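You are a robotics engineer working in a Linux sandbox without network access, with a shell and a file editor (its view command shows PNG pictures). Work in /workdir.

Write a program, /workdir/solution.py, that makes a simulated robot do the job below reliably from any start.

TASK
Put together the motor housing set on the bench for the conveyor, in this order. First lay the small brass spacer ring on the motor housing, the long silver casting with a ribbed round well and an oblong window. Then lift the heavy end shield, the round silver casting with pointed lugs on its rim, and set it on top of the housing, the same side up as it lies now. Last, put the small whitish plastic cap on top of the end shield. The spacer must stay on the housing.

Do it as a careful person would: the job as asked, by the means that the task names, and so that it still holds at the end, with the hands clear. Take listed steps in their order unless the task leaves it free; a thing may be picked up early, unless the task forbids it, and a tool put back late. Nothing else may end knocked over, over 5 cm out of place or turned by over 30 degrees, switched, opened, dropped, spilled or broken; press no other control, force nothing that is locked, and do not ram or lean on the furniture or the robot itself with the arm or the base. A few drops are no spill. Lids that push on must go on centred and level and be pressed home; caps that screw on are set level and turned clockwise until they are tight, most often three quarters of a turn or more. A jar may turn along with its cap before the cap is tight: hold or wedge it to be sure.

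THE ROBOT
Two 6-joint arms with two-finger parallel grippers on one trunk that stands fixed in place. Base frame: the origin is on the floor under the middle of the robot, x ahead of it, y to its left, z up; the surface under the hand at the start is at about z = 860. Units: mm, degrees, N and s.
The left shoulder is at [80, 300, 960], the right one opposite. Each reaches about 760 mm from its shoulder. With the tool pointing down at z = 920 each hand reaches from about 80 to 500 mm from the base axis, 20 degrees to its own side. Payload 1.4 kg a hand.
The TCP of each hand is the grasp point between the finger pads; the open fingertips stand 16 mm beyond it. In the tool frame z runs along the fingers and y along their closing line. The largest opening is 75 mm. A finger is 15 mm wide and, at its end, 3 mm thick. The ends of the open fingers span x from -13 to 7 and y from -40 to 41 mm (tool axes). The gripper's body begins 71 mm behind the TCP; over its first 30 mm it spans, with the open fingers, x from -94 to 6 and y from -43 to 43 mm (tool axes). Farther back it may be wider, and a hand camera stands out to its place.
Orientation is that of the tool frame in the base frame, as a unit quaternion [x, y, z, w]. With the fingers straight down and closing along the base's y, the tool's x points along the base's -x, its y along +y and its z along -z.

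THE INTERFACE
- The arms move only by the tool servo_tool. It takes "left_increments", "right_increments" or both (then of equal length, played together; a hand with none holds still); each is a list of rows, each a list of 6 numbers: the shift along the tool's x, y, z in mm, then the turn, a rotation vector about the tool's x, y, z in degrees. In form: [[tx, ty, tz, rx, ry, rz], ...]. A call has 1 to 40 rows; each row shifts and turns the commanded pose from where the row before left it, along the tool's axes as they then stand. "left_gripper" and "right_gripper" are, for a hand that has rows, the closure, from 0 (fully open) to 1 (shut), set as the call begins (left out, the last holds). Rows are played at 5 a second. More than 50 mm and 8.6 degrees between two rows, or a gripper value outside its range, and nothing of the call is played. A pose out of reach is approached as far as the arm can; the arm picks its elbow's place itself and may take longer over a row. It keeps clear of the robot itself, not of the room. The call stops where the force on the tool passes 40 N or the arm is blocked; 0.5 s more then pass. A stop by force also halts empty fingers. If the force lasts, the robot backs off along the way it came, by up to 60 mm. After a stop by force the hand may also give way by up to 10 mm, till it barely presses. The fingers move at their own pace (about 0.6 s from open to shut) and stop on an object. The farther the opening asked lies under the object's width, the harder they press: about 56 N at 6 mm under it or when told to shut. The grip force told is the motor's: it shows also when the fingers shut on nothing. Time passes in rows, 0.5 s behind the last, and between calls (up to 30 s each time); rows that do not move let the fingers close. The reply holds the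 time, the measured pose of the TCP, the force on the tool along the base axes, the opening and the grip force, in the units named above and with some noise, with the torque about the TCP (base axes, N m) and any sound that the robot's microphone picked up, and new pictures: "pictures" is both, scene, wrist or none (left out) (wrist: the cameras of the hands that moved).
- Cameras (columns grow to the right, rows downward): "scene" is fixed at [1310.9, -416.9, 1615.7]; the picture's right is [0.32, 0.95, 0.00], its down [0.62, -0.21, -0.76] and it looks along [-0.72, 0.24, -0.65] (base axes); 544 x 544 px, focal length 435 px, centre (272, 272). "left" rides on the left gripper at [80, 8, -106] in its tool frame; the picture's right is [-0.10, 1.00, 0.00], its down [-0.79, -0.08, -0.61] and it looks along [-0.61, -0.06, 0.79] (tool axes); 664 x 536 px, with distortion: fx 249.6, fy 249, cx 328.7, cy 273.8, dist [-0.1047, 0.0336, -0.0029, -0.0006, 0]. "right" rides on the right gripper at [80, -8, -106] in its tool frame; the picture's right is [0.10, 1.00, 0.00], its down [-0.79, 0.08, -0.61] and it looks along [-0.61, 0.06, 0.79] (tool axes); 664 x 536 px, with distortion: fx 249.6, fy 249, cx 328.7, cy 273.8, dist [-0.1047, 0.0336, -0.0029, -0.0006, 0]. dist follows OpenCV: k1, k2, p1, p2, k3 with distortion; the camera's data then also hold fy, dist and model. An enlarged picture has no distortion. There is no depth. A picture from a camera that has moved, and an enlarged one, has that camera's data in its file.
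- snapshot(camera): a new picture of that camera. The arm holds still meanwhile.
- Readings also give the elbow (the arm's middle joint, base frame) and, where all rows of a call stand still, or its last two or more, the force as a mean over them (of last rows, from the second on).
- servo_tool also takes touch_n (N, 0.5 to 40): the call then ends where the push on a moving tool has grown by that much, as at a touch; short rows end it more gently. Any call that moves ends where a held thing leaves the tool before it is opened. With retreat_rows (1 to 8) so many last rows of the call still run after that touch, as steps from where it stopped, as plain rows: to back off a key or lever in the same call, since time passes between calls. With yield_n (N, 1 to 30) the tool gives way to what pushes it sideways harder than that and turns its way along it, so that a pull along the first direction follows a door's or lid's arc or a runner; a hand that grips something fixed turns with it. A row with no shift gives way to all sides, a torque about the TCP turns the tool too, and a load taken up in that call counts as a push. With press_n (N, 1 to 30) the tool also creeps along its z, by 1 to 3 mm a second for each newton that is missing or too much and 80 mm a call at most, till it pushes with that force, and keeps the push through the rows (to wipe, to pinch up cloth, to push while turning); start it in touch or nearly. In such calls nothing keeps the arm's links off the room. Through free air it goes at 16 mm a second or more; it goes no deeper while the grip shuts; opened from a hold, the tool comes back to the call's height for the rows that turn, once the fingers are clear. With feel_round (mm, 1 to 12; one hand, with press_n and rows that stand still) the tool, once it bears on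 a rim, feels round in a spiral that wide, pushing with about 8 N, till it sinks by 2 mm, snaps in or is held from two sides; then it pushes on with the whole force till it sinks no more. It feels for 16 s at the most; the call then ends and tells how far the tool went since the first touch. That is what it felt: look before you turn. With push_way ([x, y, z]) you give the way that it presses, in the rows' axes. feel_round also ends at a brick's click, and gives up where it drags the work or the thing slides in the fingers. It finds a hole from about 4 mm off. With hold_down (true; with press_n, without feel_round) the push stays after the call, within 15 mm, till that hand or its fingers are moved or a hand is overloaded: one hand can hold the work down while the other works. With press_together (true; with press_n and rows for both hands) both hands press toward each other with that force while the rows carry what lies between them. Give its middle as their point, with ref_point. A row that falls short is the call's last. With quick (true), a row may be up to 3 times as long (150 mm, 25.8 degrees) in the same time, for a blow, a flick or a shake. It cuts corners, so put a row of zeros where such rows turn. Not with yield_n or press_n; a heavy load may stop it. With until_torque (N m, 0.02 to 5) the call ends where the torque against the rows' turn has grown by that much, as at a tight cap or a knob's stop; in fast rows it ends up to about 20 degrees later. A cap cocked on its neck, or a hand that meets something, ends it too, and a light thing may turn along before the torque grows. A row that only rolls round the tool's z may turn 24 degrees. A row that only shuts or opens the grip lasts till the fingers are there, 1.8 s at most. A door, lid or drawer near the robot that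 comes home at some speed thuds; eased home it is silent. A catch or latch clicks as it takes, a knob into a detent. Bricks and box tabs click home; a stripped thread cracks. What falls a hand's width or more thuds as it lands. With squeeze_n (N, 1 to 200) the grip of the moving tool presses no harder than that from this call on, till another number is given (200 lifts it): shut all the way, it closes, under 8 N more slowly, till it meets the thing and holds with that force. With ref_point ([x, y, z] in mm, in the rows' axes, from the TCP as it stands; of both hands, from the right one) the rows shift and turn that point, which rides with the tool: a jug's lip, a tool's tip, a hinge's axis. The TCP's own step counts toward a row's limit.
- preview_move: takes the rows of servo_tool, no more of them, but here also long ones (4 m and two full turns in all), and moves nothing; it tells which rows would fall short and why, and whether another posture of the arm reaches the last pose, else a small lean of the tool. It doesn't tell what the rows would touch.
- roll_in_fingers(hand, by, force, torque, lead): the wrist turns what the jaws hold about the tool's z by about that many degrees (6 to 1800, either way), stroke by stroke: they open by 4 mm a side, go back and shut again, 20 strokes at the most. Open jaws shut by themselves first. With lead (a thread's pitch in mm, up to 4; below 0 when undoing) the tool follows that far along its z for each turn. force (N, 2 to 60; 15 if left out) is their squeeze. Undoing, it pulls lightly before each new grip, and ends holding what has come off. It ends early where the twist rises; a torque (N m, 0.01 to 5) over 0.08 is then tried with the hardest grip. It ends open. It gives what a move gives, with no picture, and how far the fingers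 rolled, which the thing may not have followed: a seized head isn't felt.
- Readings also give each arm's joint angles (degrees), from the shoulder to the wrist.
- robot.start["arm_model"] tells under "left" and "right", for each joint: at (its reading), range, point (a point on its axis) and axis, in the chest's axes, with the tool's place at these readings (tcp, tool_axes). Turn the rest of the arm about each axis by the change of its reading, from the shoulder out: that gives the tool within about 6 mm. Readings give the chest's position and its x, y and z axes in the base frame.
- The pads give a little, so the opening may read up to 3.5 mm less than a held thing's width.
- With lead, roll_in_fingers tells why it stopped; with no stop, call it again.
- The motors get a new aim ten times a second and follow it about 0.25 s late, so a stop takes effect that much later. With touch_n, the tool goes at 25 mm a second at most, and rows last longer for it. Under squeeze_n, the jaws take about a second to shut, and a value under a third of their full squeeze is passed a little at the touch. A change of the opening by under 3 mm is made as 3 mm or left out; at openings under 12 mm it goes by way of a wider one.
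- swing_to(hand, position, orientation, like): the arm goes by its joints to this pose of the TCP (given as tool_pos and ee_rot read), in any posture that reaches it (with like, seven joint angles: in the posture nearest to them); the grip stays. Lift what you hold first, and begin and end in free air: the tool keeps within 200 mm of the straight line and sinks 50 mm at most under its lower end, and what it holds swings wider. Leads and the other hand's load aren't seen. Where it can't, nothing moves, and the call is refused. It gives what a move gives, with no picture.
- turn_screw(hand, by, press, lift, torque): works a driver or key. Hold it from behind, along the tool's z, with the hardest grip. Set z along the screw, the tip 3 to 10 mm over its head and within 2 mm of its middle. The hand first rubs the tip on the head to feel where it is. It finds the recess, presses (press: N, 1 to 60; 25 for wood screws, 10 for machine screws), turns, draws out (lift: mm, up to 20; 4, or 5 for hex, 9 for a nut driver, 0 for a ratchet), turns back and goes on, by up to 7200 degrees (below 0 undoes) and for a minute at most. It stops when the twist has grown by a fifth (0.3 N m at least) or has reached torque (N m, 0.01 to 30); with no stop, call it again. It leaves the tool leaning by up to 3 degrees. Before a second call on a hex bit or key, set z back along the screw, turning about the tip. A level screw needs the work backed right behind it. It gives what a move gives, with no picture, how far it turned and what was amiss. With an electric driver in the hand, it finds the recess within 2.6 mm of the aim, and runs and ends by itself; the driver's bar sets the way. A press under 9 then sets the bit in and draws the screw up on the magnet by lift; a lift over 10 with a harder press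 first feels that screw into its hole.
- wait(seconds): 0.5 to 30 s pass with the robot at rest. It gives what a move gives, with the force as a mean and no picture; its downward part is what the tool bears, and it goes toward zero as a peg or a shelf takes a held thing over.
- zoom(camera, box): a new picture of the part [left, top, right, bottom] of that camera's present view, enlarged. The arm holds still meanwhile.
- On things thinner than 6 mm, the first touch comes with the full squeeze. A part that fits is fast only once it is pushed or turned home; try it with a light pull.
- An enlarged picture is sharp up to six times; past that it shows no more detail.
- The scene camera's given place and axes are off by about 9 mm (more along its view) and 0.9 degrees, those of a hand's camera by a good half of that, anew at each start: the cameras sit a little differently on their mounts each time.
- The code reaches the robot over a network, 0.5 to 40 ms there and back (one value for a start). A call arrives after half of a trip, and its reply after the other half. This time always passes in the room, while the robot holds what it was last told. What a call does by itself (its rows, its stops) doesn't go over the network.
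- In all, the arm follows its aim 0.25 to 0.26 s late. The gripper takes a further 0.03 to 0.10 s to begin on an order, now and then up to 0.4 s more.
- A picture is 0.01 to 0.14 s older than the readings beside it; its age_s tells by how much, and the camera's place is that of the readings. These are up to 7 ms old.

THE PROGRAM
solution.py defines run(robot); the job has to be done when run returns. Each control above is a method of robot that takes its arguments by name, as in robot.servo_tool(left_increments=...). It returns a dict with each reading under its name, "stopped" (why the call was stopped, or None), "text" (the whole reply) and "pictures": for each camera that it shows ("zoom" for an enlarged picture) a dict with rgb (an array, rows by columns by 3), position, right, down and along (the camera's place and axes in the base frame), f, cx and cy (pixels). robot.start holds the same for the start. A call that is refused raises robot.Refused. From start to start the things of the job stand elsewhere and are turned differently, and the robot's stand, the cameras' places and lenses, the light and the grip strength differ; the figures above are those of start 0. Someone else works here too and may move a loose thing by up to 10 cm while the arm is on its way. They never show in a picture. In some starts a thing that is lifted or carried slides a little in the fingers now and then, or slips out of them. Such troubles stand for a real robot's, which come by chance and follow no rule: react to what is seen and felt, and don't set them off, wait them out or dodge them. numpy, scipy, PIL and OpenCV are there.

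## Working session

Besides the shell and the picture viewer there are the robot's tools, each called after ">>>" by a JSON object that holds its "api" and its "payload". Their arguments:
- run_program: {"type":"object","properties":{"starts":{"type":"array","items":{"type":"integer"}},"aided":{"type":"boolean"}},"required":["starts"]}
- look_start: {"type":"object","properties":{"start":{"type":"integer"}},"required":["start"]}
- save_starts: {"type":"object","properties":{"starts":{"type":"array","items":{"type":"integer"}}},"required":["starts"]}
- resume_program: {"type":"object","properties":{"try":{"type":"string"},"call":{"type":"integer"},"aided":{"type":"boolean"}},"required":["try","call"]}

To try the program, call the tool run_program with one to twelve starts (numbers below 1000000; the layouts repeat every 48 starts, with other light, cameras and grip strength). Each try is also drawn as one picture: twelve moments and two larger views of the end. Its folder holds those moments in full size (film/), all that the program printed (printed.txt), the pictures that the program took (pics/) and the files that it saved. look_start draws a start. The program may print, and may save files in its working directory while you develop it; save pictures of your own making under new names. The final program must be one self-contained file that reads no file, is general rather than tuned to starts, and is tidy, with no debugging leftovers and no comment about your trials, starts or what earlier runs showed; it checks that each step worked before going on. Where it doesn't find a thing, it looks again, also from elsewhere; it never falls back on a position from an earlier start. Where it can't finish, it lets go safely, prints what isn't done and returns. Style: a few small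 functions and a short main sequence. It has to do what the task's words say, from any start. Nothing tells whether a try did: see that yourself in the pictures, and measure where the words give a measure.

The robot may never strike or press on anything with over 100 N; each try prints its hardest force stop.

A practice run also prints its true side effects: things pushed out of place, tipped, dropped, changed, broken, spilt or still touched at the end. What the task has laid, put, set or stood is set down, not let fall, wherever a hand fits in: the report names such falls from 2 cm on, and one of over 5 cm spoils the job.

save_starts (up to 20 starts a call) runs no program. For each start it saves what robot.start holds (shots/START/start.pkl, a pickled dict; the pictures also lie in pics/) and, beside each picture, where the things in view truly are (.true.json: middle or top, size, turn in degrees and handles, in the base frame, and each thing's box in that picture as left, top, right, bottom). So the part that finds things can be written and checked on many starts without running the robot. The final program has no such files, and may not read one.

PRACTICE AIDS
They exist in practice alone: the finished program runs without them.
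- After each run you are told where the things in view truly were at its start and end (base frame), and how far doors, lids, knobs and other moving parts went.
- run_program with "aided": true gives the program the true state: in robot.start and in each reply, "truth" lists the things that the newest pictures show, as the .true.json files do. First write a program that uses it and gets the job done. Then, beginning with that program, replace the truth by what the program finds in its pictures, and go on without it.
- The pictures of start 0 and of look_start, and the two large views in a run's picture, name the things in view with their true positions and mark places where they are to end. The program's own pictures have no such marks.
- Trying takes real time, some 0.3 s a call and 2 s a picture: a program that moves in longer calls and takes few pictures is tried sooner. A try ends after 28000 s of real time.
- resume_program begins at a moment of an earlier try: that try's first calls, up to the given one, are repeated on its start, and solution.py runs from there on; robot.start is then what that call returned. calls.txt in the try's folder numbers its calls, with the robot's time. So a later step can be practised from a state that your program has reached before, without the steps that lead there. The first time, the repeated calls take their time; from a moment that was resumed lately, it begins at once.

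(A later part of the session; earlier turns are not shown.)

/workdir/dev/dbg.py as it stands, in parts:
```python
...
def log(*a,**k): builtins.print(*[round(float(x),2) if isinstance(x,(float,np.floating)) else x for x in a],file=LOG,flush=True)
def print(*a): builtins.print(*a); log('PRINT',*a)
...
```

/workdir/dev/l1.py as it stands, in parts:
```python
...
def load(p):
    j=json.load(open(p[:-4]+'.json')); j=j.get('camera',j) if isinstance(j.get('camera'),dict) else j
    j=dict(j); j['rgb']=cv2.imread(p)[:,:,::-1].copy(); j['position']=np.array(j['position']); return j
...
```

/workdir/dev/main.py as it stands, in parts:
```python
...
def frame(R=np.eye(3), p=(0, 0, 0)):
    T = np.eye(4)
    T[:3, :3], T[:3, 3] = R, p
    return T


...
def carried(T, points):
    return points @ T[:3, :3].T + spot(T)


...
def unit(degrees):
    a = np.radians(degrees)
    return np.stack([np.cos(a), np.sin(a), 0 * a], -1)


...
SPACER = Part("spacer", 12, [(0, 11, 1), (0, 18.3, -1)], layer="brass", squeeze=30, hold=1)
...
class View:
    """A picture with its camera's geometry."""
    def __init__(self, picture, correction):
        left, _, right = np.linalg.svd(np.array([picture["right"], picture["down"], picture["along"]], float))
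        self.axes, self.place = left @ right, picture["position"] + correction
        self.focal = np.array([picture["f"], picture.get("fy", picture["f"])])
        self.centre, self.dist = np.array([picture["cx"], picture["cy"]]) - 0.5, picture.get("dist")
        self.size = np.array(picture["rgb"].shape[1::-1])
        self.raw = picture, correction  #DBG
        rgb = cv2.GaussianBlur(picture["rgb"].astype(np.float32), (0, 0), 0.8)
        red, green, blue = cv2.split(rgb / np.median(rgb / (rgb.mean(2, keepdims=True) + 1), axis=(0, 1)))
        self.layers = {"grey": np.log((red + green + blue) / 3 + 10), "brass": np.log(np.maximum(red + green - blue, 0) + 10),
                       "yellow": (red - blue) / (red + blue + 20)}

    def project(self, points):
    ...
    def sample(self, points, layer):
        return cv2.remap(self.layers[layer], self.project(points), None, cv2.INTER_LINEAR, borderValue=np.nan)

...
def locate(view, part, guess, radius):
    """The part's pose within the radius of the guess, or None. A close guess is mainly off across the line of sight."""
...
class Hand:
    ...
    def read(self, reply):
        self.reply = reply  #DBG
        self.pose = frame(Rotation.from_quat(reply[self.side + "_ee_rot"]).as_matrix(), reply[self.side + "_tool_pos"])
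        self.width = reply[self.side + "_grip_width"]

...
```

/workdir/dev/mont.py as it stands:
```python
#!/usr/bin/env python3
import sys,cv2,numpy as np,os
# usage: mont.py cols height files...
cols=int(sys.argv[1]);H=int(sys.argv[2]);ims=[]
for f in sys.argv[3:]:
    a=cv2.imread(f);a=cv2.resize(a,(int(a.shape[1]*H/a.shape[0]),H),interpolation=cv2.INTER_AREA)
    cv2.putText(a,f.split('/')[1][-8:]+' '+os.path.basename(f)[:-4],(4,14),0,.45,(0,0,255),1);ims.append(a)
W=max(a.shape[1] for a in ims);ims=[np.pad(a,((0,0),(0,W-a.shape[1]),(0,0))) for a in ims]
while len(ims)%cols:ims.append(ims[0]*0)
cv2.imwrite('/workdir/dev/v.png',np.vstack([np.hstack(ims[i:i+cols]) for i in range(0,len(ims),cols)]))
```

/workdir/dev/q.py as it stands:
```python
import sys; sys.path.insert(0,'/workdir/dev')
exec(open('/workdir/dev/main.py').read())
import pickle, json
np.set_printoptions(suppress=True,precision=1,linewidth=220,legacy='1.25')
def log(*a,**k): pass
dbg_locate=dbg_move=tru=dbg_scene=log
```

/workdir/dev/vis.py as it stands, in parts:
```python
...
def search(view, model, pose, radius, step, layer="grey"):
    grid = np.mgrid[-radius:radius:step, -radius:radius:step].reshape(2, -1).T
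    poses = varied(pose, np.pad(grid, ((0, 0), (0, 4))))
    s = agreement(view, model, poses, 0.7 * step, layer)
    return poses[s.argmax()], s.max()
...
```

View /workdir/dev/v.png

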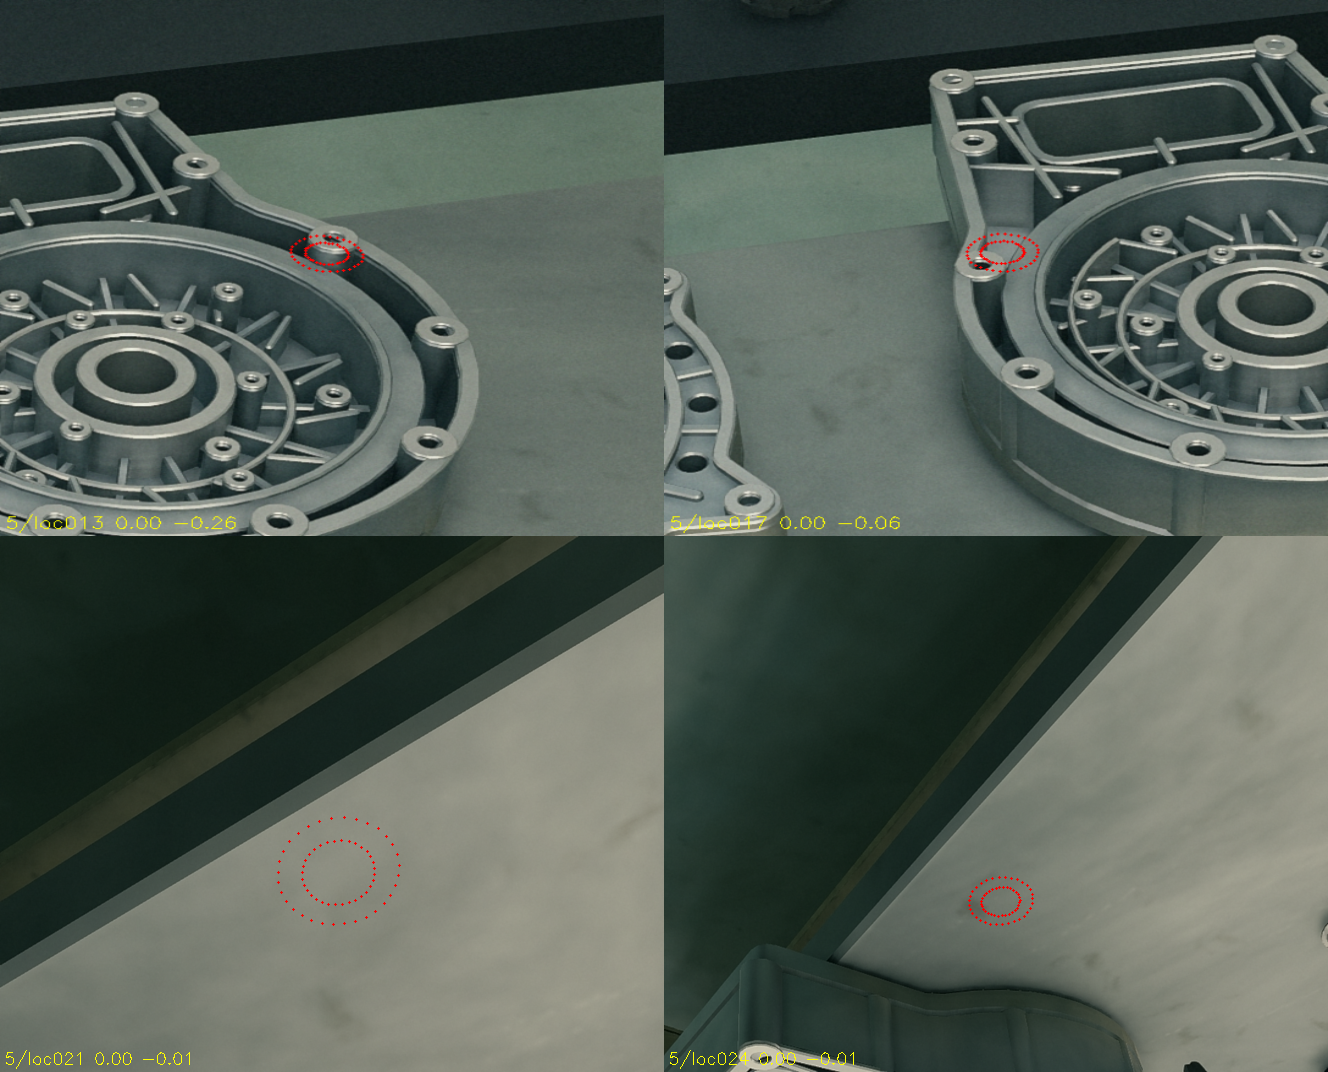

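View /workdir/runs/035_start5/film.png

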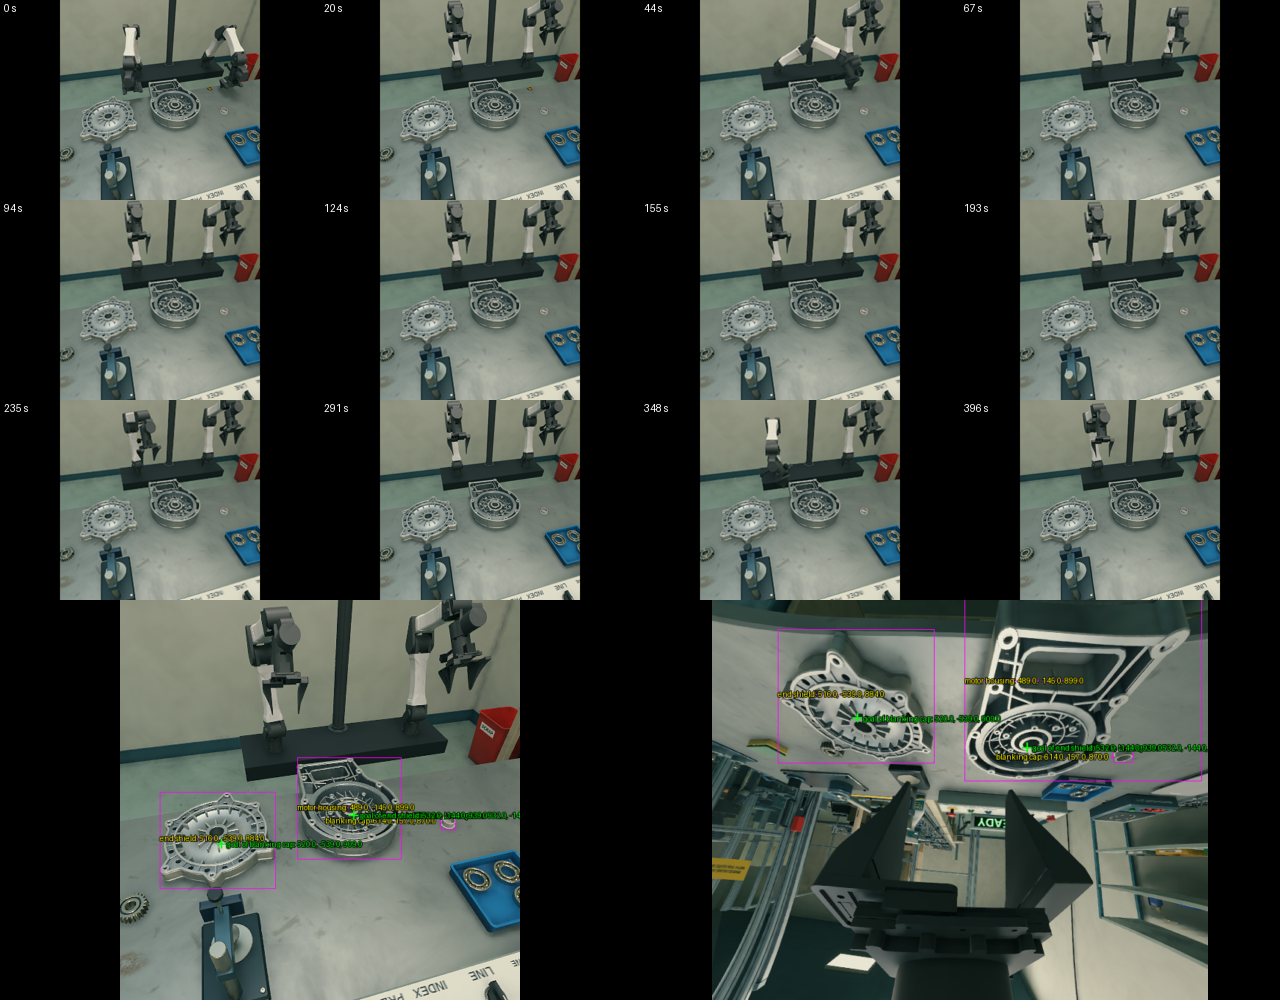

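```bash
cd /workdir; grep -l "left the tool" runs/*/log.txt | while read f; do echo "== $f"; grep -n -B2 -A0 "left the tool" $f | cut -c1-75 | head -9; done 2>/dev/null | head -120
```

```text
== runs/014_start13/log.txt
13-t=24.7 right goal [ 510. -300. 1000.] err [-61.2   4.3 -46.4] rot [-1.3 
14-t=29.7 right goal [ 460. -300. 1060.] err [-75.3   2.7 -55.5] rot [ 0.  
15:t=31.7 right goal [ 510. -300. 1030.] err [-66.    2.5  81. ] rot [ -0.1
== runs/015_start13/log.txt
19-   tilt30 t 44.4 q [-5.7 22.3 91.2 35.6 -0.8 -0.1] cmd-q [ 0.1 -7.1 -3.4
20-   TRUTH [('shield', [510.0, -350.0, 888.0], -144.0, 2)]
21:t=45.6 right goal [ 510.2 -347.6  941.7] err [ 44.1  -3.5 101.4] rot [ -
== runs/018_start13/log.txt
9-t=16.7 right goal [ 507.4 -347.6  923.4] err [0.2 0.7 1. ] rot [-0.  -0.1
10-   ramp t 18.2 q [-5.7 18.8 99.2 27.3 -1.   0.5] cmd-q [-0.2 -7.  -5.4 -
11:t=20.1 right goal [ 507.4 -347.6  978.4] err [ 47.2  -6.2 103.3] rot [ -
== runs/025_start21/log.txt
103-  t=129.4 r grip goal [ 654.9 -320.6  926.6] err [0. 0. 0.] rot [0. 0. 
104-  t=131.6 r  goal [ 654.9 -320.6  926.6] err [ 2.3 -0.7  5.4] rot [-0.2
105:  t=133.1 r  goal [ 653.4 -325.7  943.8] err [ 26.9  -5.3 115. ] rot [ 
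--
236-  t=307.3 r  goal [ 642.4 -338.3  953.8] err [ -4.5   1.4 -17. ] rot [2
237-PRINT Trying again: the end shield did not follow the hand.
238:  t=308.1 r  goal [ 637.9 -336.9  936.8] err [ 4.1 -1.5  8. ] rot [-0.2
--
291-  t=378.9 r  goal [ 627.2 -336.7  942.5] err [-3.9  0.6 -8.3] rot [-0.9
== runs/029_start13/log.txt
79-  t=100.6 r  goal [ 513.3 -327.2  992.6] err [ -3.1 -14.9   3.9] rot [-3
80-  t=101.7 r  goal [ 513.3 -327.2  992.6] err [ -3.  -14.1   3.4] rot [-3
81:  t=103.4 r  goal [ 516.8 -310.5  992.6] err [40.1 56.3 78.1] rot [  8.1
== runs/029_start21/log.txt
128-  t=166.6 r  goal [ 589.9 -260.  1021. ] err [-11.9  -2.8 -36.7] rot [-
129-PRINT Trying again: the end shield did not follow the hand.
130:  t=167.4 r  goal [ 578.  -262.8  984.3] err [ 8.   1.8 12.9] rot [ 1. 
== runs/031_start13/log.txt
26-  t=36.3 r  goal [ 500.1 -211.1  905.5] err [-0.3 -0.8  4.2] rot [-0.1 -
27-  t=38.6 r grip goal [ 500.  -215.   909.6] err [0. 0. 0.] rot [0. 0. 0.
28:  t=41.3 r  goal [544.4 -40.5 996.5] err [ -20.4 -191.4   54. ] rot [ -0
--
64-  t=97.1 r  goal [ 510.7 -298.3  911. ] err [ 0.8 -0.4  4.7] rot [ 0.2 -
65-  t=99.4 r grip goal [ 512.7 -297.9  916.1] err [0. 0. 0.] rot [0. 0. 0.
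66:  t=103.4 r  goal [ 523.7 -225.6  993.3] err [11.4 21.1 23. ] rot [ 3.7 
== runs/031_start21/log.txt
28-  t=36.9 r  goal [ 662.1 -316.7  910.4] err [1.9 0.9 5.2] rot [ 0.1 -0.8
29-  t=39.4 r grip goal [ 664.9 -319.3  916.7] err [0. 0. 0.] rot [0. 0. 0.
30:  t=42.4 r  goal [ 595.  -153.6 1005.9] err [  82.5 -195.3  130.8] rot [
--
54-  t=70.0 r  goal [ 664.9 -321.5  911.4] err [-0.6  0.4  3.5] rot [-0.3 -
55-  t=72.7 r grip goal [ 664.9 -322.6  915.2] err [0. 0. 0.] rot [0. 0. 0.
56:  t=75.8 r  goal [ 592.4 -152.4 1004.3] err [  78.1 -205.8  132.8] rot [
== runs/032_start13/log.txt
54-  t=94.2 r  goal [ 494.4 -208.1  905.1] err [-1.9 -0.5  4.5] rot [-0.  -
55-  t=96.7 r grip goal [ 493.9 -212.8  909.3] err [0. 0. 0.] rot [0. 0. 0.
56:  t=99.0 r  goal [ 493.9 -212.8  909.3] err [ 27.   -9.9 120.5] rot [ 14
57:RES 2 gap 238 tilt 32.0 per 18 rows 18 False w 45.4 0.0 moved [ 27.   -9
== runs/032_start21/log.txt
127-  t=232.1 r  goal [ 638.1 -309.7  910.2] err [ 0.1 -0.3  5.2] rot [ 0. 
128-  t=234.4 r grip goal [ 639.5 -311.7  916.2] err [0. 0. 0.] rot [0. 0. 
129:  t=237.2 r  goal [ 639.5 -311.7  916.2] err [ 15.  -31.4 190.4] rot [ 
130:RES 6 gap 0 tilt 44.0 per 18 rows 18 False w 35.0 0.0 moved [ 15.  -31.
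== runs/032_start47/log.txt
21-  t=36.0 r  goal [ 562.  -335.7  900.4] err [-0.9 -0.5  6. ] rot [ 0.  -
22-  t=38.3 r grip goal [ 562.3 -340.2  906.4] err [0. 0. 0.] rot [0. 0. 0.
23:  t=40.7 r  goal [ 562.3 -340.2  906.4] err [ 20.  -17.7 129.4] rot [ 10
24:RES 0 gap 56 tilt 32.0 per 18 rows 18 False w 54.9 0.0 moved [ 20.  -17.
--
40-  t=69.0 r  goal [ 562.2 -336.5  900.2] err [0.9 1.7 6. ] rot [-0.2 -0.4
41-  t=71.4 r grip goal [ 562.1 -340.6  905.9] err [0. 0. 0.] rot [0. 0. 0.
42:  t=76.0 r  goal [ 562.1 -340.6  905.9] err [  7.8 -30.6 169. ] rot [ 19
43:RES 1 gap 56 tilt 32.0 per 7 rows 38 False w 54.6 0.0 moved [  7.8 -30.6
== runs/033_start13/log.txt
73-  t=138.1 l  goal [538.9 290.6 878.9] err [-1.2  0.1  1.5] rot [-0.2 -0.
74-  t=141.2 l grip goal [539.  290.6 880.2] err [0. 0. 0.] rot [0. 0. 0.] 
75:  t=144.1 l  goal [517.9 291.7 908.9] err [-2.8 -0.7 -3.1] rot [-0.3  0.
--
118-  t=223.5 l grip goal [522.6 287.9 880.4] err [0. 0. 0.] rot [0. 0. 0.]
119-  t=225.0 l  goal [500.9 289.2 908.8] err [-2.1  0.1 -3.1] rot [0.  0.1
120:  t=226.8 l  goal [438.  293.2 998.8] err [ 40.7  -2.4 -67.3] rot [-0.1
121:RES 4 ['stopped in row 4 (left hand): the held thing left the tool; ']
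== runs/033_start2/log.txt
22-  t=36.0 l  goal [524.7 200.9 877.6] err [-1.6  0.4  0.8] rot [-0.1 -0.1
23-  t=39.1 l grip goal [524.9 200.7 878.4] err [0. 0. 0.] rot [0. 0. 0.] f
24:  t=41.4 l  goal [504.3 206.  907.6] err [-0.9  1.7 -2.3] rot [0.2 0.4 0
--
40-  t=67.3 l  goal [503.8 206.8 877. ] err [-1.   1.   0.8] rot [ 0.  -0.3
41-  t=70.5 l grip goal [505.1 207.6 877.8] err [0. 0. 0.] rot [0. 0. 0.] f
42:  t=72.9 l  goal [483.5 211.8 907. ] err [ 0.6  0.2 -3.4] rot [0.  0.2 0
--
111-  t=202.6 l  goal [501.1 212.1 876.1] err [-1.3 -0.   0.8] rot [-0.2 -0
== runs/033_start21/log.txt
96-  t=166.5 l grip goal [616.  170.2 879.7] err [0. 0. 0.] rot [0. 0. 0.] 
97-  t=168.1 l  goal [593.1 175.2 906.9] err [-2.   0.3 -6.5] rot [ 0.   0.
98:  t=171.0 l  goal [531.5 188.4 996.9] err [ 14.4  -1.5 -24.8] rot [-0.1 
99:RES 3 ['stopped in row 10 (left hand): the held thing left the tool;']
== runs/033_start47/log.txt
50-  t=93.4 l  goal [387.3 249.8 878.8] err [ 0.2 -0.5  0. ] rot [0.  0.1 0
51-  t=96.5 l grip goal [389.8 248.1 878.8] err [0. 0. 0.] rot [0. 0. 0.] f
52:  t=98.3 l  goal [366.6 253.2 908.8] err [-1.2  0.3  1.1] rot [ 0.2 -0.1
--
106-  t=193.1 l  goal [423.3 268.5 879. ] err [-1.1 -1.2 -0.5] rot [-0.2 -0
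107-  t=196.1 l grip goal [424.7 267.2 878.3] err [0. 0. 0.] rot [0. 0. 0.]
108:  t=198.0 l  goal [402.4 270.6 909. ] err [-0.6 -0.2 -0.7] rot [-0.2 -0
--
126-  t=224.5 l  goal [411.8 265.6 878.3] err [-1.5  0.3  0.2] rot [0.1 0.4
== runs/034_start47/log.txt
122-  t=204.6 l  goal [374.1 249.9 898.6] err [-1.3  0.9 -1.4] rot [0.1 0.5
123-  t=205.6 l  goal [367.2 251.  908.6] err [-1.9  1.  -1.3] rot [0.1 0.6
124:  t=207.2 l  goal [346.5 254.3 938.6] err [  6.8  -0.3 -13.5] rot [-0.1
--
142-  t=236.5 l grip goal [356.2 248.4 877.1] err [0. 0. 0.] rot [0. 0. 0.]
143-  t=237.5 l  goal [351.1 253.1 889.1] err [-1.8 -0.5 -1.3] rot [-0.1  1
144:  t=239.0 l  goal [344.2 254.3 899.1] err [-0.6  0.7  0.5] rot [ 0.4  0
== runs/035_start5/log.txt
31-  t=43.6 r grip goal [372.2 193.1 887.5] err [0. 0. 0.] rot [0. 0. 0.] f
32-  t=45.1 r  goal [360.1 173.  919.1] err [-1.6 -1.7 -6.6] rot [-0.5  0.4
33:  t=47.4 r  goal [332.2 130.  988. ] err [-0.6 -3.4 -1.4] rot [-0.4  0.2
```

```bash
cd /workdir; python3 dev/mont.py 2 536 runs/035_start5/pics/121_right.png runs/035_start5/pics/123_zoom.png runs/035_start5/pics/153_zoom.png runs/035_start5/pics/037_zoom.png; cat dev/l1.py | head -30
```

```text
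exec(open('/workdir/dev/q.py').read())
def load(p):
    j=json.load(open(p[:-4]+'.json')); j=j.get('camera',j) if isinstance(j.get('camera'),dict) else j
    j=dict(j); j['rgb']=cv2.imread(p)[:,:,::-1].copy(); j['position']=np.array(j['position']); return j
def dbg_locate(view,part,guess,pose,score,hub,fits,radius): print(spot(pose),'lean %.1f yaw %.1f score %.2f hub %.2f'%(lean(pose),heading(pose[:3,0]),score,hub),[round(float(f[0]),2) for f in fits])
if __name__=='__main__':
  for f,g,r in (('026',[660.6,-369.5,908],36),('029',[669.7,-372.5,900],15),('029',[720,-372.5,900],15),('029',[670,-330,900],15)):
    v=View(load(f'/workdir/runs/031_start33/pics/{f}_right.png'),np.zeros(3)); locate(v,SHIELD,frame(rot('z',-86),g),r)
```

View /workdir/dev/v.png

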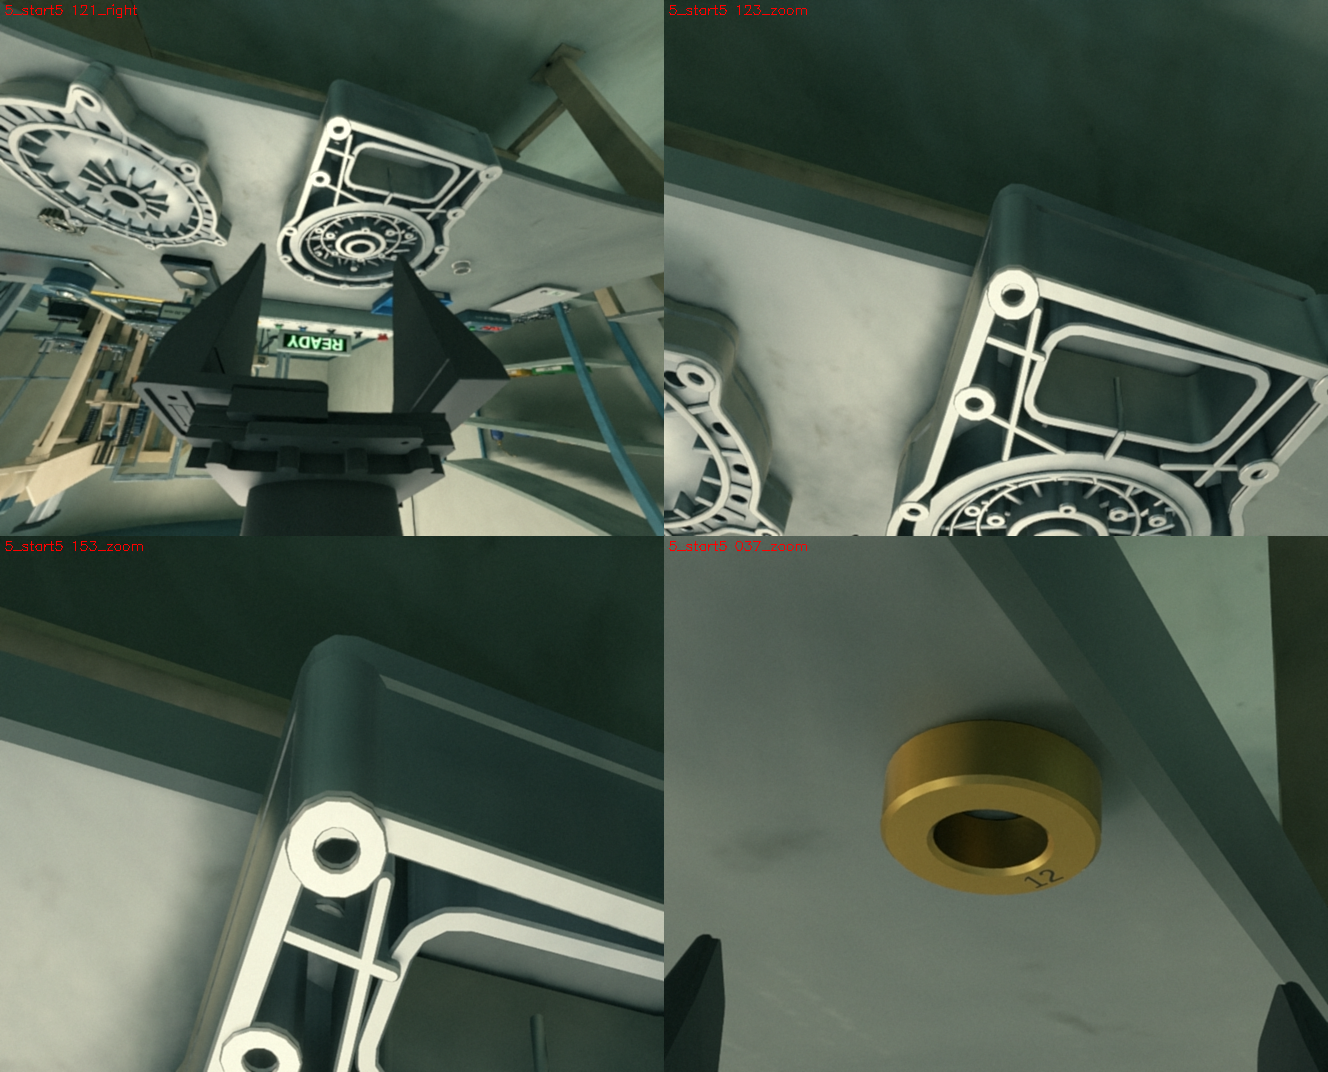

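```bash
cd /workdir; grep -h "LOC.*spacer" runs/03[345]*/log.txt | awk '{for(i=1;i<=NF;i++) if($i=="score") s=$(i+1); print ($5 ~ /\[1[0-9][0-9][0-9]/ ? "scene":"hand"), s}' | sort | uniq -c | awk '$3>0.15' | tr '\n' ';'; echo; grep -h "LOC.*cap" runs/03[345]*/log.txt | awk '{for(i=1;i<=NF;i++) if($i=="score") s=$(i+1); print ($5 ~ /\[1[0-9][0-9][0-9]/ ? "scene":"hand"), s}' | sort | uniq -c | tr '\n' ';'; ls shots/0 shots/0/pics; cat shots/0/pics/*scene*true* | head -50
```

```text
      1 hand 0.2;      1 hand 0.21;      1 hand 0.45;      1 hand 0.51;      1 hand 0.52;      1 hand 0.53;      1 hand 0.54;      1 hand 0.55;      3 hand 0.56;      7 hand 0.57;      3 hand 0.58;      5 hand 0.59;      6 hand 0.6;      1 hand 0.62;      3 hand 0.63;      2 hand 0.64;      1 hand 0.65;      1 hand 0.67;      2 hand 0.68;      1 hand 0.69;      2 hand 0.71;      1 hand 0.72;      1 hand 0.76;      2 hand 0.78;      3 hand 0.82;      2 hand 0.85;      4 hand 0.86;      2 hand 0.87;      2 hand 0.88;      1 hand 0.9;      2 hand 0.91;     10 hand 0.92;     10 hand 0.93;      8 hand 0.94;     10 hand 0.95;     12 hand 0.96;      2 hand 0.97;     25 hand 0.98;     17 hand 0.99;      2 scene 0.18;      1 scene 0.19;      1 scene 0.2;      1 scene 0.22;      1 scene 0.26;      1 scene 0.59;      1 scene 0.6;      2 scene 0.61;      3 scene 0.62;      1 scene 0.64;      1 scene 0.65;      1 scene 0.66;      1 scene 0.67;      1 scene 0.74;
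      1 hand 0.6;      1 hand 0.68;      1 hand 0.74;      1 hand 0.75;      1 scene 0.12;      1 scene 0.23;      1 scene 0.68;      1 scene 0.71;      1 scene 0.73;      1 scene 0.75;shots/0:
pics
start.pkl

shots/0/pics:
000_left.json
000_left.png
000_left.true.json
000_right.json
000_right.png
000_right.true.json
000_scene.json
000_scene.png
000_scene.true.json
{"time_s": 0.0, "things": [{"name": "twelve millimetre brass spacer", "centre": [433.0, 222.0, 866.0], "size": [38.0, 38.0, 12.0], "yaw": -121.0, "tilt": 0, "foot_top_z": [860.0, 872.0], "box": [375, 240, 388, 250]}, {"name": "motor housing", "centre": [545.0, -20.0, 899.0], "size": [382.0, 296.0, 78.0], "yaw": 0.0, "tilt": 0, "foot_top_z": [860.0, 938.0], "box": [259, 219, 392, 341]}, {"name": "end shield", "centre": [578.0, -438.0, 884.0], "size": [295.0, 334.0, 48.0], "yaw": 51.0, "tilt": 0, "foot_top_z": [860.0, 908.0], "box": [75, 278, 230, 386]}, {"name": "blanking cap", "centre": [666.0, 290.0, 870.0], "size": [44.0, 43.0, 20.0], "yaw": -146.0, "tilt": 0, "foot_top_z": [860.0, 880.0], "box": [440, 282, 459, 298]}, {"name": "kitchen scale tare button", "centre": [604.0, 495.0, 879.0], "handles": [[604.0, 495.0, 881.0]], "moves": "slides", "axis": [0.0, 0.0, -1.0], "now": -0.0, "shut_open": [0.0, 2.0]}, {"name": "kitchen scale", "centre": [690.0, 550.0, 869.0], "size": [170.0, 220.0, 18.0], "yaw": -90.0, "tilt": 0, "foot_top_z": [860.0, 878.0], "box": [488, 246, 544, 307]}, {"name": "ball bearing", "centre": [816.0, 328.0, 872.0], "size": [72.0, 72.0, 17.0], "yaw": -90.0, "tilt": 0, "foot_top_z": [864.0, 881.0], "box": [485, 313, 521, 340]}, {"name": "ball bearing", "centre": [816.0, 233.0, 872.0], "size": [72.0, 72.0, 17.0], "yaw": -70.0, "tilt": 0, "foot_top_z": [864.0, 881.0], "box": [452, 322, 486, 350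]}]}
```

```bash
cd /workdir; python3 - <<'E'
s=open('dev/main.py').read()
s=s.replace('''        red, green, blue = cv2.split(rgb / np.median(rgb / (rgb.mean(2, keepdims=True) + 1), axis=(0, 1)))
''','''        bright = rgb[rgb.min(2) >= np.quantile(rgb.min(2), 0.8)]
        red, green, blue = cv2.split(rgb / np.median((bright + 1) / (bright.mean(1, keepdims=True) + 1), axis=0))
''')
open('dev/main.py','w').write(s)
E
cat > dev/l3.py <<'E'
exec(open('/workdir/dev/l1.py').read().split("def dbg_locate")[0])
import glob
last={}
def dbg_locate(view,part,guess,pose,score,hub,fits,radius): last.update(pose=pose,score=score)
def yel(view,pose): return np.nan_to_num(view.sample(carried(pose, 15 * unit(np.arange(0, 360, 20)))[None], "yellow")).mean()
out=[]
for n in range(0,48,1):
  for cam in ('scene','left'):
    p=f'/workdir/shots/{n}/pics/000_{cam}.png'; T=[t for t in json.load(open(p[:-4]+'.true.json'))['things'] if 'spacer' in t['name']]
    if not T or cam=='scene': continue
    v=View(load(p),np.zeros(3)); r=locate(v,SPACER,frame(p=np.add(T[0]['centre'],[0,0,6])),40)
    out.append((n,cam,round(float(last['score']),2),round(float(yel(v,last['pose'])),2)))
print(out)
out=[]
for f in sorted(glob.glob('/workdir/runs/03[1345]_*/log.txt')):
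    d=f[:-8]; L=[l for l in open(f) if 'LOC' in l and 'spacer' in l and 'score 0 ' not in l][:3]
    for l in L:
        m=re.search(r'from \[(.*?)\] at \[(.*?)\]',l); fr,at=[np.array(x.split(),float) for x in m.groups()]
        best=None
        for p in sorted(glob.glob(d+'/pics/*zoom.png')):
            j=load(p) if best is None else None
            if j is None: break
            v=View(j,np.zeros(3))
            if norm(v.place-fr)<60 and (np.abs(v.project(at)-v.size/2)<v.size*0.4).all() and norm(v.place-fr)<(60 if fr[0]>900 else 12):
                r=locate(v,SPACER,frame(p=at+v.place-fr),20)
                if last['score']>0.3: best=(d[-10:],'scene' if fr[0]>900 else 'hand',round(float(last['score']),2),round(float(yel(v,last['pose'])),2))
        if best: out.append(best)
for o in out: print(o,end=' ')
for p,g in (('123',[369.9,-229.2,892.8]),('153',[351.8,-235.3,917.7])):
    v=View(load(f'/workdir/runs/035_start5/pics/{p}_zoom.png'),np.zeros(3)); print('false',yel(v,frame(p=g)))
E
timeout 550 python3 dev/l3.py
```

```text
[(0, 'left', 0.0, -0.06), (1, 'left', 0.91, 0.19), (2, 'left', 0.0, -0.15), (3, 'left', 0.61, 0.27), (4, 'left', 0.79, 0.28), (5, 'left', 0.9, 0.27), (6, 'left', 0.69, 0.3), (7, 'left', 0.81, 0.25), (8, 'left', 0.76, 0.37), (9, 'left', 0.0, 0.0), (10, 'left', 0.0, -0.11), (11, 'left', 0.85, 0.25), (12, 'left', 0.0, -0.08), (13, 'left', 0.79, 0.24), (14, 'left', 0.72, 0.21), (15, 'left', 0.87, 0.27), (16, 'left', 0.74, 0.28), (17, 'left', 0.88, 0.21), (18, 'left', 0.0, -0.06), (19, 'left', 0.67, 0.33), (20, 'left', 0.0, -0.14), (21, 'left', 0.0, -0.13), (22, 'left', 0.0, -0.13), (23, 'left', 0.94, 0.31), (24, 'left', 0.74, 0.36), (25, 'left', 0.67, 0.23), (26, 'left', 0.0, 0.01), (27, 'left', 0.72, 0.18), (28, 'left', 0.76, 0.28), (29, 'left',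 0.0, 0.0), (30, 'left', 0.0, 0.01), (31, 'left', 0.86, 0.2), (32, 'left', 0.0, -0.09), (33, 'left', 0.73, 0.17), (34, 'left', 0.0, -0.01), (35, 'left', 0.0, 0.0), (36, 'left', 0.0, -0.01), (37, 'left', 0.81, 0.15), (38, 'left', 0.84, 0.27), (39, 'left', 0.0, -0.01), (40, 'left', 0.87, 0.31), (41, 'left', 0.0, 0.04), (42, 'left', 0.82, 0.26), (43, 'left', 0.0, -0.15), (44, 'left', 0.79, 0.24), (45, 'left', 0.67, 0.25), (46, 'left', 0.75, 0.27), (47, 'left', 0.8, 0.17)]
('33_start13', 'scene', 0.84, 0.36) ('33_start13', 'hand', 0.94, 0.13) ('33_start13', 'hand', 0.98, 0.15) ('033_start2', 'scene', 0.8, 0.33) ('033_start2', 'hand', 0.9, 0.21) ('033_start2', 'hand', 0.95, 0.25) ('33_start21', 'hand', 0.55, 0.33) ('33_start47', 'scene', 0.82, 0.3) ('33_start47', 'hand', 0.94, 0.18) ('33_start47', 'hand', 0.98, 0.21) ('034_start0', 'scene', 0.76, 0.31) ('034_start0', 'hand', 0.85, 0.15) ('034_start0', 'hand', 0.93, 0.19) ('034_start2', 'scene', 0.8, 0.33) ('034_start2', 'hand', 0.9, 0.21) ('034_start2', 'scene', 0.76, 0.33) ('34_start47', 'scene', 0.81, 0.3) ('34_start47', 'hand', 0.95, 0.18) ('34_start47', 'hand', 0.98, 0.21) ('035_start0', 'scene', 0.76, 0.31) ('035_start0', 'hand', 0.8, 0.23) ('035_start0', 'hand', 0.82, 0.28) ('035_start1', 'scene', 0.9, 0.36) ('035_start1', 'hand', 0.94, 0.28) ('035_start1', 'scene', 0.68, 0.28) ('35_start10', 'scene', 0.84, 0.32) ('35_start10', 'hand', 0.78, 0.27) ('35_start10', 'scene', 0.59, 0.4) ('35_start11', 'hand', 0.93, 0.24) ('35_start14', 'hand', 0.82, 0.26) ('35_start14', 'hand', 0.72, 0.27) ('035_start4', 'scene', 0.78, 0.32) ('035_start4', 'hand', 0.93, 0.27) ('035_start4', 'hand', 0.91, 0.29) ('035_start5', 'scene', 0.79, 0.33) ('035_start5', 'hand', 0.56, 0.4) ('035_start5', 'hand', 0.52, 0.38) ('035_start8', 'hand', 0.95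, 0.32) ('035_start8', 'hand', 0.98, 0.31) false -0.016603904
false -0.030801574
```

```bash
cd /workdir; grep -n "PLAN shield" runs/035_start14/log.txt | head; awk '/PLAN shield/{n++} n==3' runs/035_start14/log.txt | cut -c1-330 | head -30; awk '/PLAN shield/{n++} n==2' runs/035_start14/log.txt | cut -c1-250 | tail -32
```

```text
58:PLAN shield 94.89 right gap 0 tilt 52.0 steps 26 end [ 556.4 -150.3  953.6]
82:PLAN shield 45.02 right gap 182 tilt 52.0 steps 20 end [650.3  55.5 986. ]
118:PLAN shield 52.81 left gap 0 tilt 52.0 steps 1 end [658.3  69.9 986. ]
135:PLAN shield 48.34 left gap 0 tilt 52.0 steps 1 end [658.3  69.9 986. ]
152:PLAN shield 48.4 left gap 0 tilt 52.0 steps 1 end [658.3  69.9 986. ]
168:PLAN shield 51.36 left gap 0 tilt 52.0 steps 1 end [658.3  69.9 986. ]
184:PLAN shield 51.46 left gap 0 tilt 52.0 steps 1 end [658.3  69.9 986. ]
200:PLAN shield 51.67 left gap 0 tilt 52.0 steps 1 end [658.3  69.9 986. ]
218:PLAN shield 51.65 left gap 0 tilt 52.0 steps 1 end [658.3  69.9 986. ]
233:PLAN shield 47.4 right gap 182 tilt 52.0 steps 2 end [658.3  69.9 986. ]
PLAN shield 52.81 left gap 0 tilt 52.0 steps 1 end [658.3  69.9 986. ]
  t=194.8 l  goal [ 592.2  210.9 1133.9] err [ 0.8  8.3 -0. ] rot [-0.1 -0.4  0.2] ff [0. 0. 0.] lag 6 dq [-0.4  2.1 -3.6  1.5 -0.4  0.4] F [-4.9, 1.4, -3.1] w 74.9 g 0.0 
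  t=196.4 l  goal [ 635.2  195.9 1068.9] err [-0.2  2.  -1.4] rot [ 0.1  0.5 -0.4] ff [0. 0. 0.] lag 6 dq [-0.3  0.9 -0.4 -0.4  0.5 -0.4] F [-10.0, 1.8, -3.9] w 74.9 g 0.0 
  t=197.1 l  goal [ 635.2  195.9 1068.9] err [-0.2  1.6 -0.3] rot [ 0.1  0.4 -0. ] ff [0. 0. 0.] lag 8 dq [-0.3 -0.7  0.4 -1.1  0.4 -0.4] F [-10.9, 1.9, -6.8] w 74.9 g 0.1 
 LOC 22 end shield from [ 507.  250. 1077.] at [661.2  56.3 992.8] d [3.5 2.6 6.8] lean 1.42 yaw 70.59 score 0.52 hub 0.69 [0.63, 0.32, 0.63, 0.25, 0.24, 0.63, 0.32]
  t=200.3 l  goal [ 669.2  188.1 1027.4] err [ 2.8 -0.7 -1. ] rot [ 0.3 -0.4 -0.2] ff [0. 0. 0.] lag 2 dq [ 0.1  0.2 -0.4 -0.3 -0.4 -0.6] F [-10.7, 0.2, -4.6] w 74.9 g 0.3 
  t=201.1 l  goal [ 669.2  188.1 1027.4] err [ 1.  -0.8 -2.1] rot [-0.4  0.1  0. ] ff [0. 0. 0.] lag 9 dq [ 0.1 -1.1  0.2  0.4 -0.1 -0.2] F [0.7, -0.3, -0.4] w 74.9 g 0.0 
  t=202.1 l  goal [ 669.2  188.1 1027.4] err [-0.5  0.3 -3.9] rot [0.3 0.5 0.2] ff [0. 0. 0.] lag 11 dq [ 0.1 -1.2  0.2  0.2 -0.1  0.1] F [-5.3, 0.5, -3.5] w 74.9 g 0.0 
  t=202.8 l  goal [ 669.2  188.1 1027.4] err [ 0.2  1.  -0.7] rot [ 0.  -0.   0.2] ff [0. 0. 0.] lag 12 dq [ 0.1 -0.9 -0.4  0.1 -0.5  0.1] F [13.0, -2.3, 3.0] w 74.9 g 0.0 
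 LOC 23 end shield from [ 541.  243. 1029.] at [660.7  60.6 992.9] d [-0.4  4.3  0. ] lean 1.59 yaw -46.01 score 0.41 hub 0.53 [0.46, 0.46, 0.46, 0.46, 0.46, 0.46, 0.46]
  t=208.3 l  goal [ 769.   -11.4 1021.2] err [-177.7  100.2  -18. ] rot [-12.8 -18.8  34.7] ff [0. 0. 0.] lag 103 dq [-2.3  8.1 -4.7 25.1  2.   7.5] F [7.5, -0.4, 8.9] w 73.7 g 0.0  ODD row 15 (row 15: joint 4 at its end (1 is at the shoulder); short by 18.0 mm and 6.0 degrees)
PRINT Trying again: the arm was stopped on its way.
  t=210.1 l  goal [ 597.8  124.6 1060. ] err [-15.8   9.3  -8.3] rot [-0.5 -0.9  6.4] ff [0. 0. 0.] lag 16 dq [ -0.1   7.1 -15.2  16.   -2.5  10.3] F [8.1, -0.9, 3.3] w 74.9 g 0.2 
  t=214.5 l  goal [ 295.1  300.  1166.8] err [ -5.3 -22.7   8.3] rot [-0.4 -1.   6.2] ff [0. 0. 0.] lag 7 dq [ 0.2 -1.  -0.1  0.5  0.1 -0.3] F [2.5, 2.5, 3.8] w 74.9 g 0.0 
 LOC 24 end shield from [ 635.  608. 1856.] at [650.1  47.7 974.7] d [ -7.6  -6.  -11.3] lean 0.8 yaw 71.67 score 0.72 hub 0.8 [0.78, 0.22, 0.24, 0.24, 0.78, 0.78, 0.24]
OFF shield [ -8.4 -15.   67. ] 0.8
   TRUTH [('cap', [610.0, 269.0, 870.0], 151.0, 0), ('shield', [651.0, 62.0, 962.0], 72.0, 0), ('housing', [708.0, 77.0, 899.0], -180.0, 0)]
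  t=141.1 r  goal [ 450.1 -242.7  994.1] err [-0.6  0.1 -1.6] rot [ 0.1  0.1 -0.1] ff [0. 0. 0.] lag 8 dq [ 0.2 -0.1 -1.2  0.9 -0.4  0.3] F [-1.9, -1.1, -1.9] w 74.9 g 0.1 
 LOC 19 end shield from [ 332. -207.  991.] at [ 563.8 -150.2  931.6] d [  8.9   3.8 -21.7] lean 17.9 yaw 66.99 score 0.67 hub 0.83 [0.3, 0.23, 0.23, 0.75, 0.21, 0.75, 0.22]
  t=144.4 r  goal [ 487.5 -251.7  929.9] err [-0.4  0.5 -2. ] rot [ 0.   0.5 -0.1] ff [0. 0. 0.] lag 6 dq [-0.2  0.4 -0.8 -0.2  0.3 -0.2] F [-4.3, 1.0, 0.3] w 74.9 g 0.0 
  t=145.2 r  goal [ 487.5 -251.7  929.9] err [ 0.1 -0.1 -0.7] rot [0.2 0.3 0.1] ff [0. 0. 0.] lag 9 dq [-0.1 -0.9 -0.2 -0.4 -0.1 -0.2] F [0.8, 0.2, -2.4] w 74.9 g 0.0 
 LOC 20 end shield from [ 369. -219.  932.] at [ 568.8 -151.5  935.1] d [ 4.9 -1.3  3.5] lean 18.06 yaw 66.44 score 0.48 hub 0.65 [0.55, 0.56, 0.55, 0.52, 0.53, 0.55, 0.56]
  t=147.9 r  goal [ 499.  -255.1  921.1] err [2.4 0.3 0.6] rot [-0.1 -0.5 -0. ] ff [0. 0. 0.] lag 4 dq [-0.2  0.2 -0.8  0.4  0.1 -0.1] F [-5.4, -0.5, -0.1] w 74.9 g 0.1 
  t=148.8 r  goal [ 499.  -255.1  921.1] err [1.4 0.  2.3] rot [-0.1 -0.6  0. ] ff [0. 0. 0.] lag 5 dq [-0.2 -0.7 -0.6  1.4  0.3  0.1] F [4.5, 2.1, -0.9] w 74.9 g 0.1 
  t=149.5 r  goal [ 499.  -255.1  921.1] err [ 0.  -0.2  0.9] rot [-0. -0.  0.] ff [0. 0. 0.] lag 2 dq [-0.2 -0.  -0.6  0.9  0.2  0.3] F [-2.0, -0.2, 0.0] w 74.9 g 0.1 
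  t=151.5 r  goal [ 516.3 -261.9  887.1] err [ 4.3 -1.7  6.1] rot [ 0.1 -0.9 -0.4] ff [0. 0. 0.] lag 8 dq [ 0.   0.6  0.2  0.3  0.4 -0.1] F [-0.8, 0.0, 2.5] w 74.9 g 0.1 
  t=154.1 r grip goal [ 523.3 -262.2  894. ] err [0. 0. 0.] rot [0. 0. 0.] ff [0. 0. 0.] lag 9 dq [ 0.1  0.3  0.2  1.3 -0.2 -0.1] F [-1.2, 0.9, 2.0] w 36.2 g 55.6 
  t=157.9 r  goal [ 550.  -195.4  968.3] err [-2.1  0.7  1.7] rot [0.1 0.3 0.1] ff [1.4 3.5 3.1] lag 42 dq [ 1.3 -0.2 -2.  -4.9  1.9  1.6] F [-7.0, -5.7, -3.3] w 36.2 g 55.6 
  t=159.2 r  goal [ 555.1 -182.6  968.3] err [-3.2  0.1  2. ] rot [-0.3  0.1 -0.2] ff [1.7 3.8 1.5] lag 37 dq [ 1.2  0.5 -2.  -4.1  3.2  1.7] F [-5.8, -6.1, -1.4] w 36.2 g 55.6 
  t=160.6 r  goal [ 560.2 -169.7  968.3] err [-3.2 -1.9  2. ] rot [-0.5  0.1 -0.3] ff [2.2 4.1 0. ] lag 36 dq [ 1.4  1.1 -1.8 -3.8  3.9  2. ] F [-5.3, -6.8, -1.9] w 36.0 g 55.4 
  t=161.9 r  goal [ 565.3 -156.9  968.3] err [-4.2 -6.4  2.7] rot [-0.9  0.5 -0.9] ff [2.5 4.3 0. ] lag 43 dq [ 1.7  1.2 -1.7 -5.2  4.3  2. ] F [-8.3, -8.3, -0.9] w 36.0 g 54.6 
  t=163.3 r  goal [ 570.4 -144.   968.3] err [-3.3 -4.8  3. ] rot [-0.9 -0.  -0.8] ff [2.9 4.9 0. ] lag 46 dq [ 1.7  1.2 -2.1 -5.3  5.1  2.2] F [-8.9, -10.4, -2.0] w 35.8 g 53.0 
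  t=164.6 r  goal [ 575.5 -131.1  968.3] err [-1.2 -3.7  3.2] rot [-0.9 -0.4 -0.7] ff [3.3 5.4 0. ] lag 49 dq [ 1.8  1.  -2.  -5.6  5.5  2.6] F [-7.4, -8.3, -2.2] w 35.5 g 52.3 
  t=166.0 r  goal [ 585.3 -117.8  968.3] err [-1.1 -6.1  3.7] rot [-0.7 -0.4 -0.8] ff [4.4 5.2 0. ] lag 54 dq [ 1.9  1.4 -2.6 -6.5  5.4  2.6] F [-8.8, -10.7, -0.4] w 35.5 g 52.0 
  t=167.3 r  goal [ 595.1 -104.4  968.3] err [ 1.2 -4.5  3.9] rot [-0.5 -0.5 -0.6] ff [4.5 5.8 0. ] lag 56 dq [ 2.1  0.8 -1.7 -7.1  5.7  2.8] F [-8.0, -9.7, -2.3] w 35.5 g 51.5 
  t=168.7 r  goal [604.9 -90.9 968.3] err [ 1.  -4.1  4.2] rot [-0.3 -0.7 -0.8] ff [4.3 6.3 0. ] lag 58 dq [ 2.3  1.  -2.  -7.1  6.2  2.7] F [-8.9, -9.7, -1.7] w 35.3 g 50.5 
  t=170.0 r  goal [614.7 -77.4 968.3] err [ 1.7 -0.7  4.7] rot [ 0.2 -0.9 -0.3] ff [4.2 6.7 0. ] lag 57 dq [ 2.3  1.  -1.9 -6.7  6.1  2.5] F [-2.9, -6.6, 0.2] w 35.3 g 50.7 
  t=171.5 r  goal [624.6 -63.8 968.3] err [ 0.6  0.7 -8.8] rot [-0.8  0.9  0.3] ff [4.1 6.8 0. ] lag 60 dq [ 2.3 -1.3  0.4 -8.3  5.8  2.9] F [12.9, 2.4, 4.4] w 35.3 g 49.8 
   TRUTH [('spacer', [661.0, 76.0, 923.0], -137.0, 0), ('shield', [659.0, 61.0, 962.0], 71.0, 0), ('housing', [708.0, 77.0, 899.0], -180.0, 0)]
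  t=173.7 r  goal [625.2 -63.1 959.5] err [ 6.1  0.  14.3] rot [ 0.4 -3.1 -0.4] ff [0. 0. 0.] lag 18 dq [ 0.2  2.3 -2.9  4.4  1.4  0.6] F [4.3, 2.7, 2.6] w 35.3 g 50.2 
  t=175.8 r  goal [631.3 -63.1 973.8] err [0.4 0.  0.3] rot [-0.  -0.4 -0.1] ff [0. 0. 0.] lag 4 dq [ 0.2  1.  -2.2  2.2  0.5  0. ] F [-5.7, -4.4, -3.2] w 35.3 g 49.3 
  t=178.0 r  goal [631.7 -63.1 974.1] err [0.3 0.1 0.2] rot [0. 0. 0.] ff [0. 0. 0.] lag 4 dq [ 0.2  0.1 -0.3  0.7  0.2 -0. ] F [-5.3, -4.1, -2.2] w 35.0 g 49.3 
  t=180.3 r grip goal [630.9 -63.1 975.4] err [0. 0. 0.] rot [0. 0. 0.] ff [0. 0. 0.] lag 4 dq [ 0.2  0.3 -0.3  0.4  0.1  0. ] F [-1.0, -1.8, -0.6] w 74.9 g 0.0 
  t=182.3 r  goal [ 600.7  -54.  1020.4] err [ 0.3 -0.7 -2.7] rot [-0.2  0.1  0.4] ff [0. 0. 0.] lag 15 dq [ 0.3  0.5 -4.1  3.1 -0.6  1.1] F [2.1, 0.9, -0.1] w 74.9 g 0.1 
  t=183.4 r  goal [ 572.6  -46.3 1060. ] err [-3.6 -0.8  0.6] rot [ 0.2 -0.4 -0. ] ff [0. 0. 0.] lag 9 dq [ 0.  -0.6 -0.8  1.1 -0.2  0.4] F [2.0, 1.2, 0.7] w 74.9 g 0.1 
  t=191.0 r  goal [ 240.1 -451.1 1166.8] err [-1.8  1.7  1.5] rot [-0.2 -0.6 -0.5] ff [0. 0. 0.] lag 5 dq [-0.2 -0.1 -1.   1.1  0.4 -0.5] F [0.6, 2.3, -4.1] w 74.9 g 0.0 
 LOC 21 end shield from [ 635.  608. 1856.] at [657.9  47.  975.5] d [  0.3  -9.  -17.5] lean 0.93 yaw 70.88 score 0.72 hub 0.8 [0.77, 0.14, 0.22, 0.21, 0.19, 0.77, 0.77]
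OFF shield [ -0.7 -16.2  67. ] 0.93
   TRUTH [('spacer', [661.0, 76.0, 923.0], -137.0, 0), ('cap', [610.0, 269.0, 870.0], 151.0, 0), ('shield', [659.0, 61.0, 962.0], 71.0, 0), ('housing', [708.0, 77.0, 899.0], -180.0, 0)]
```

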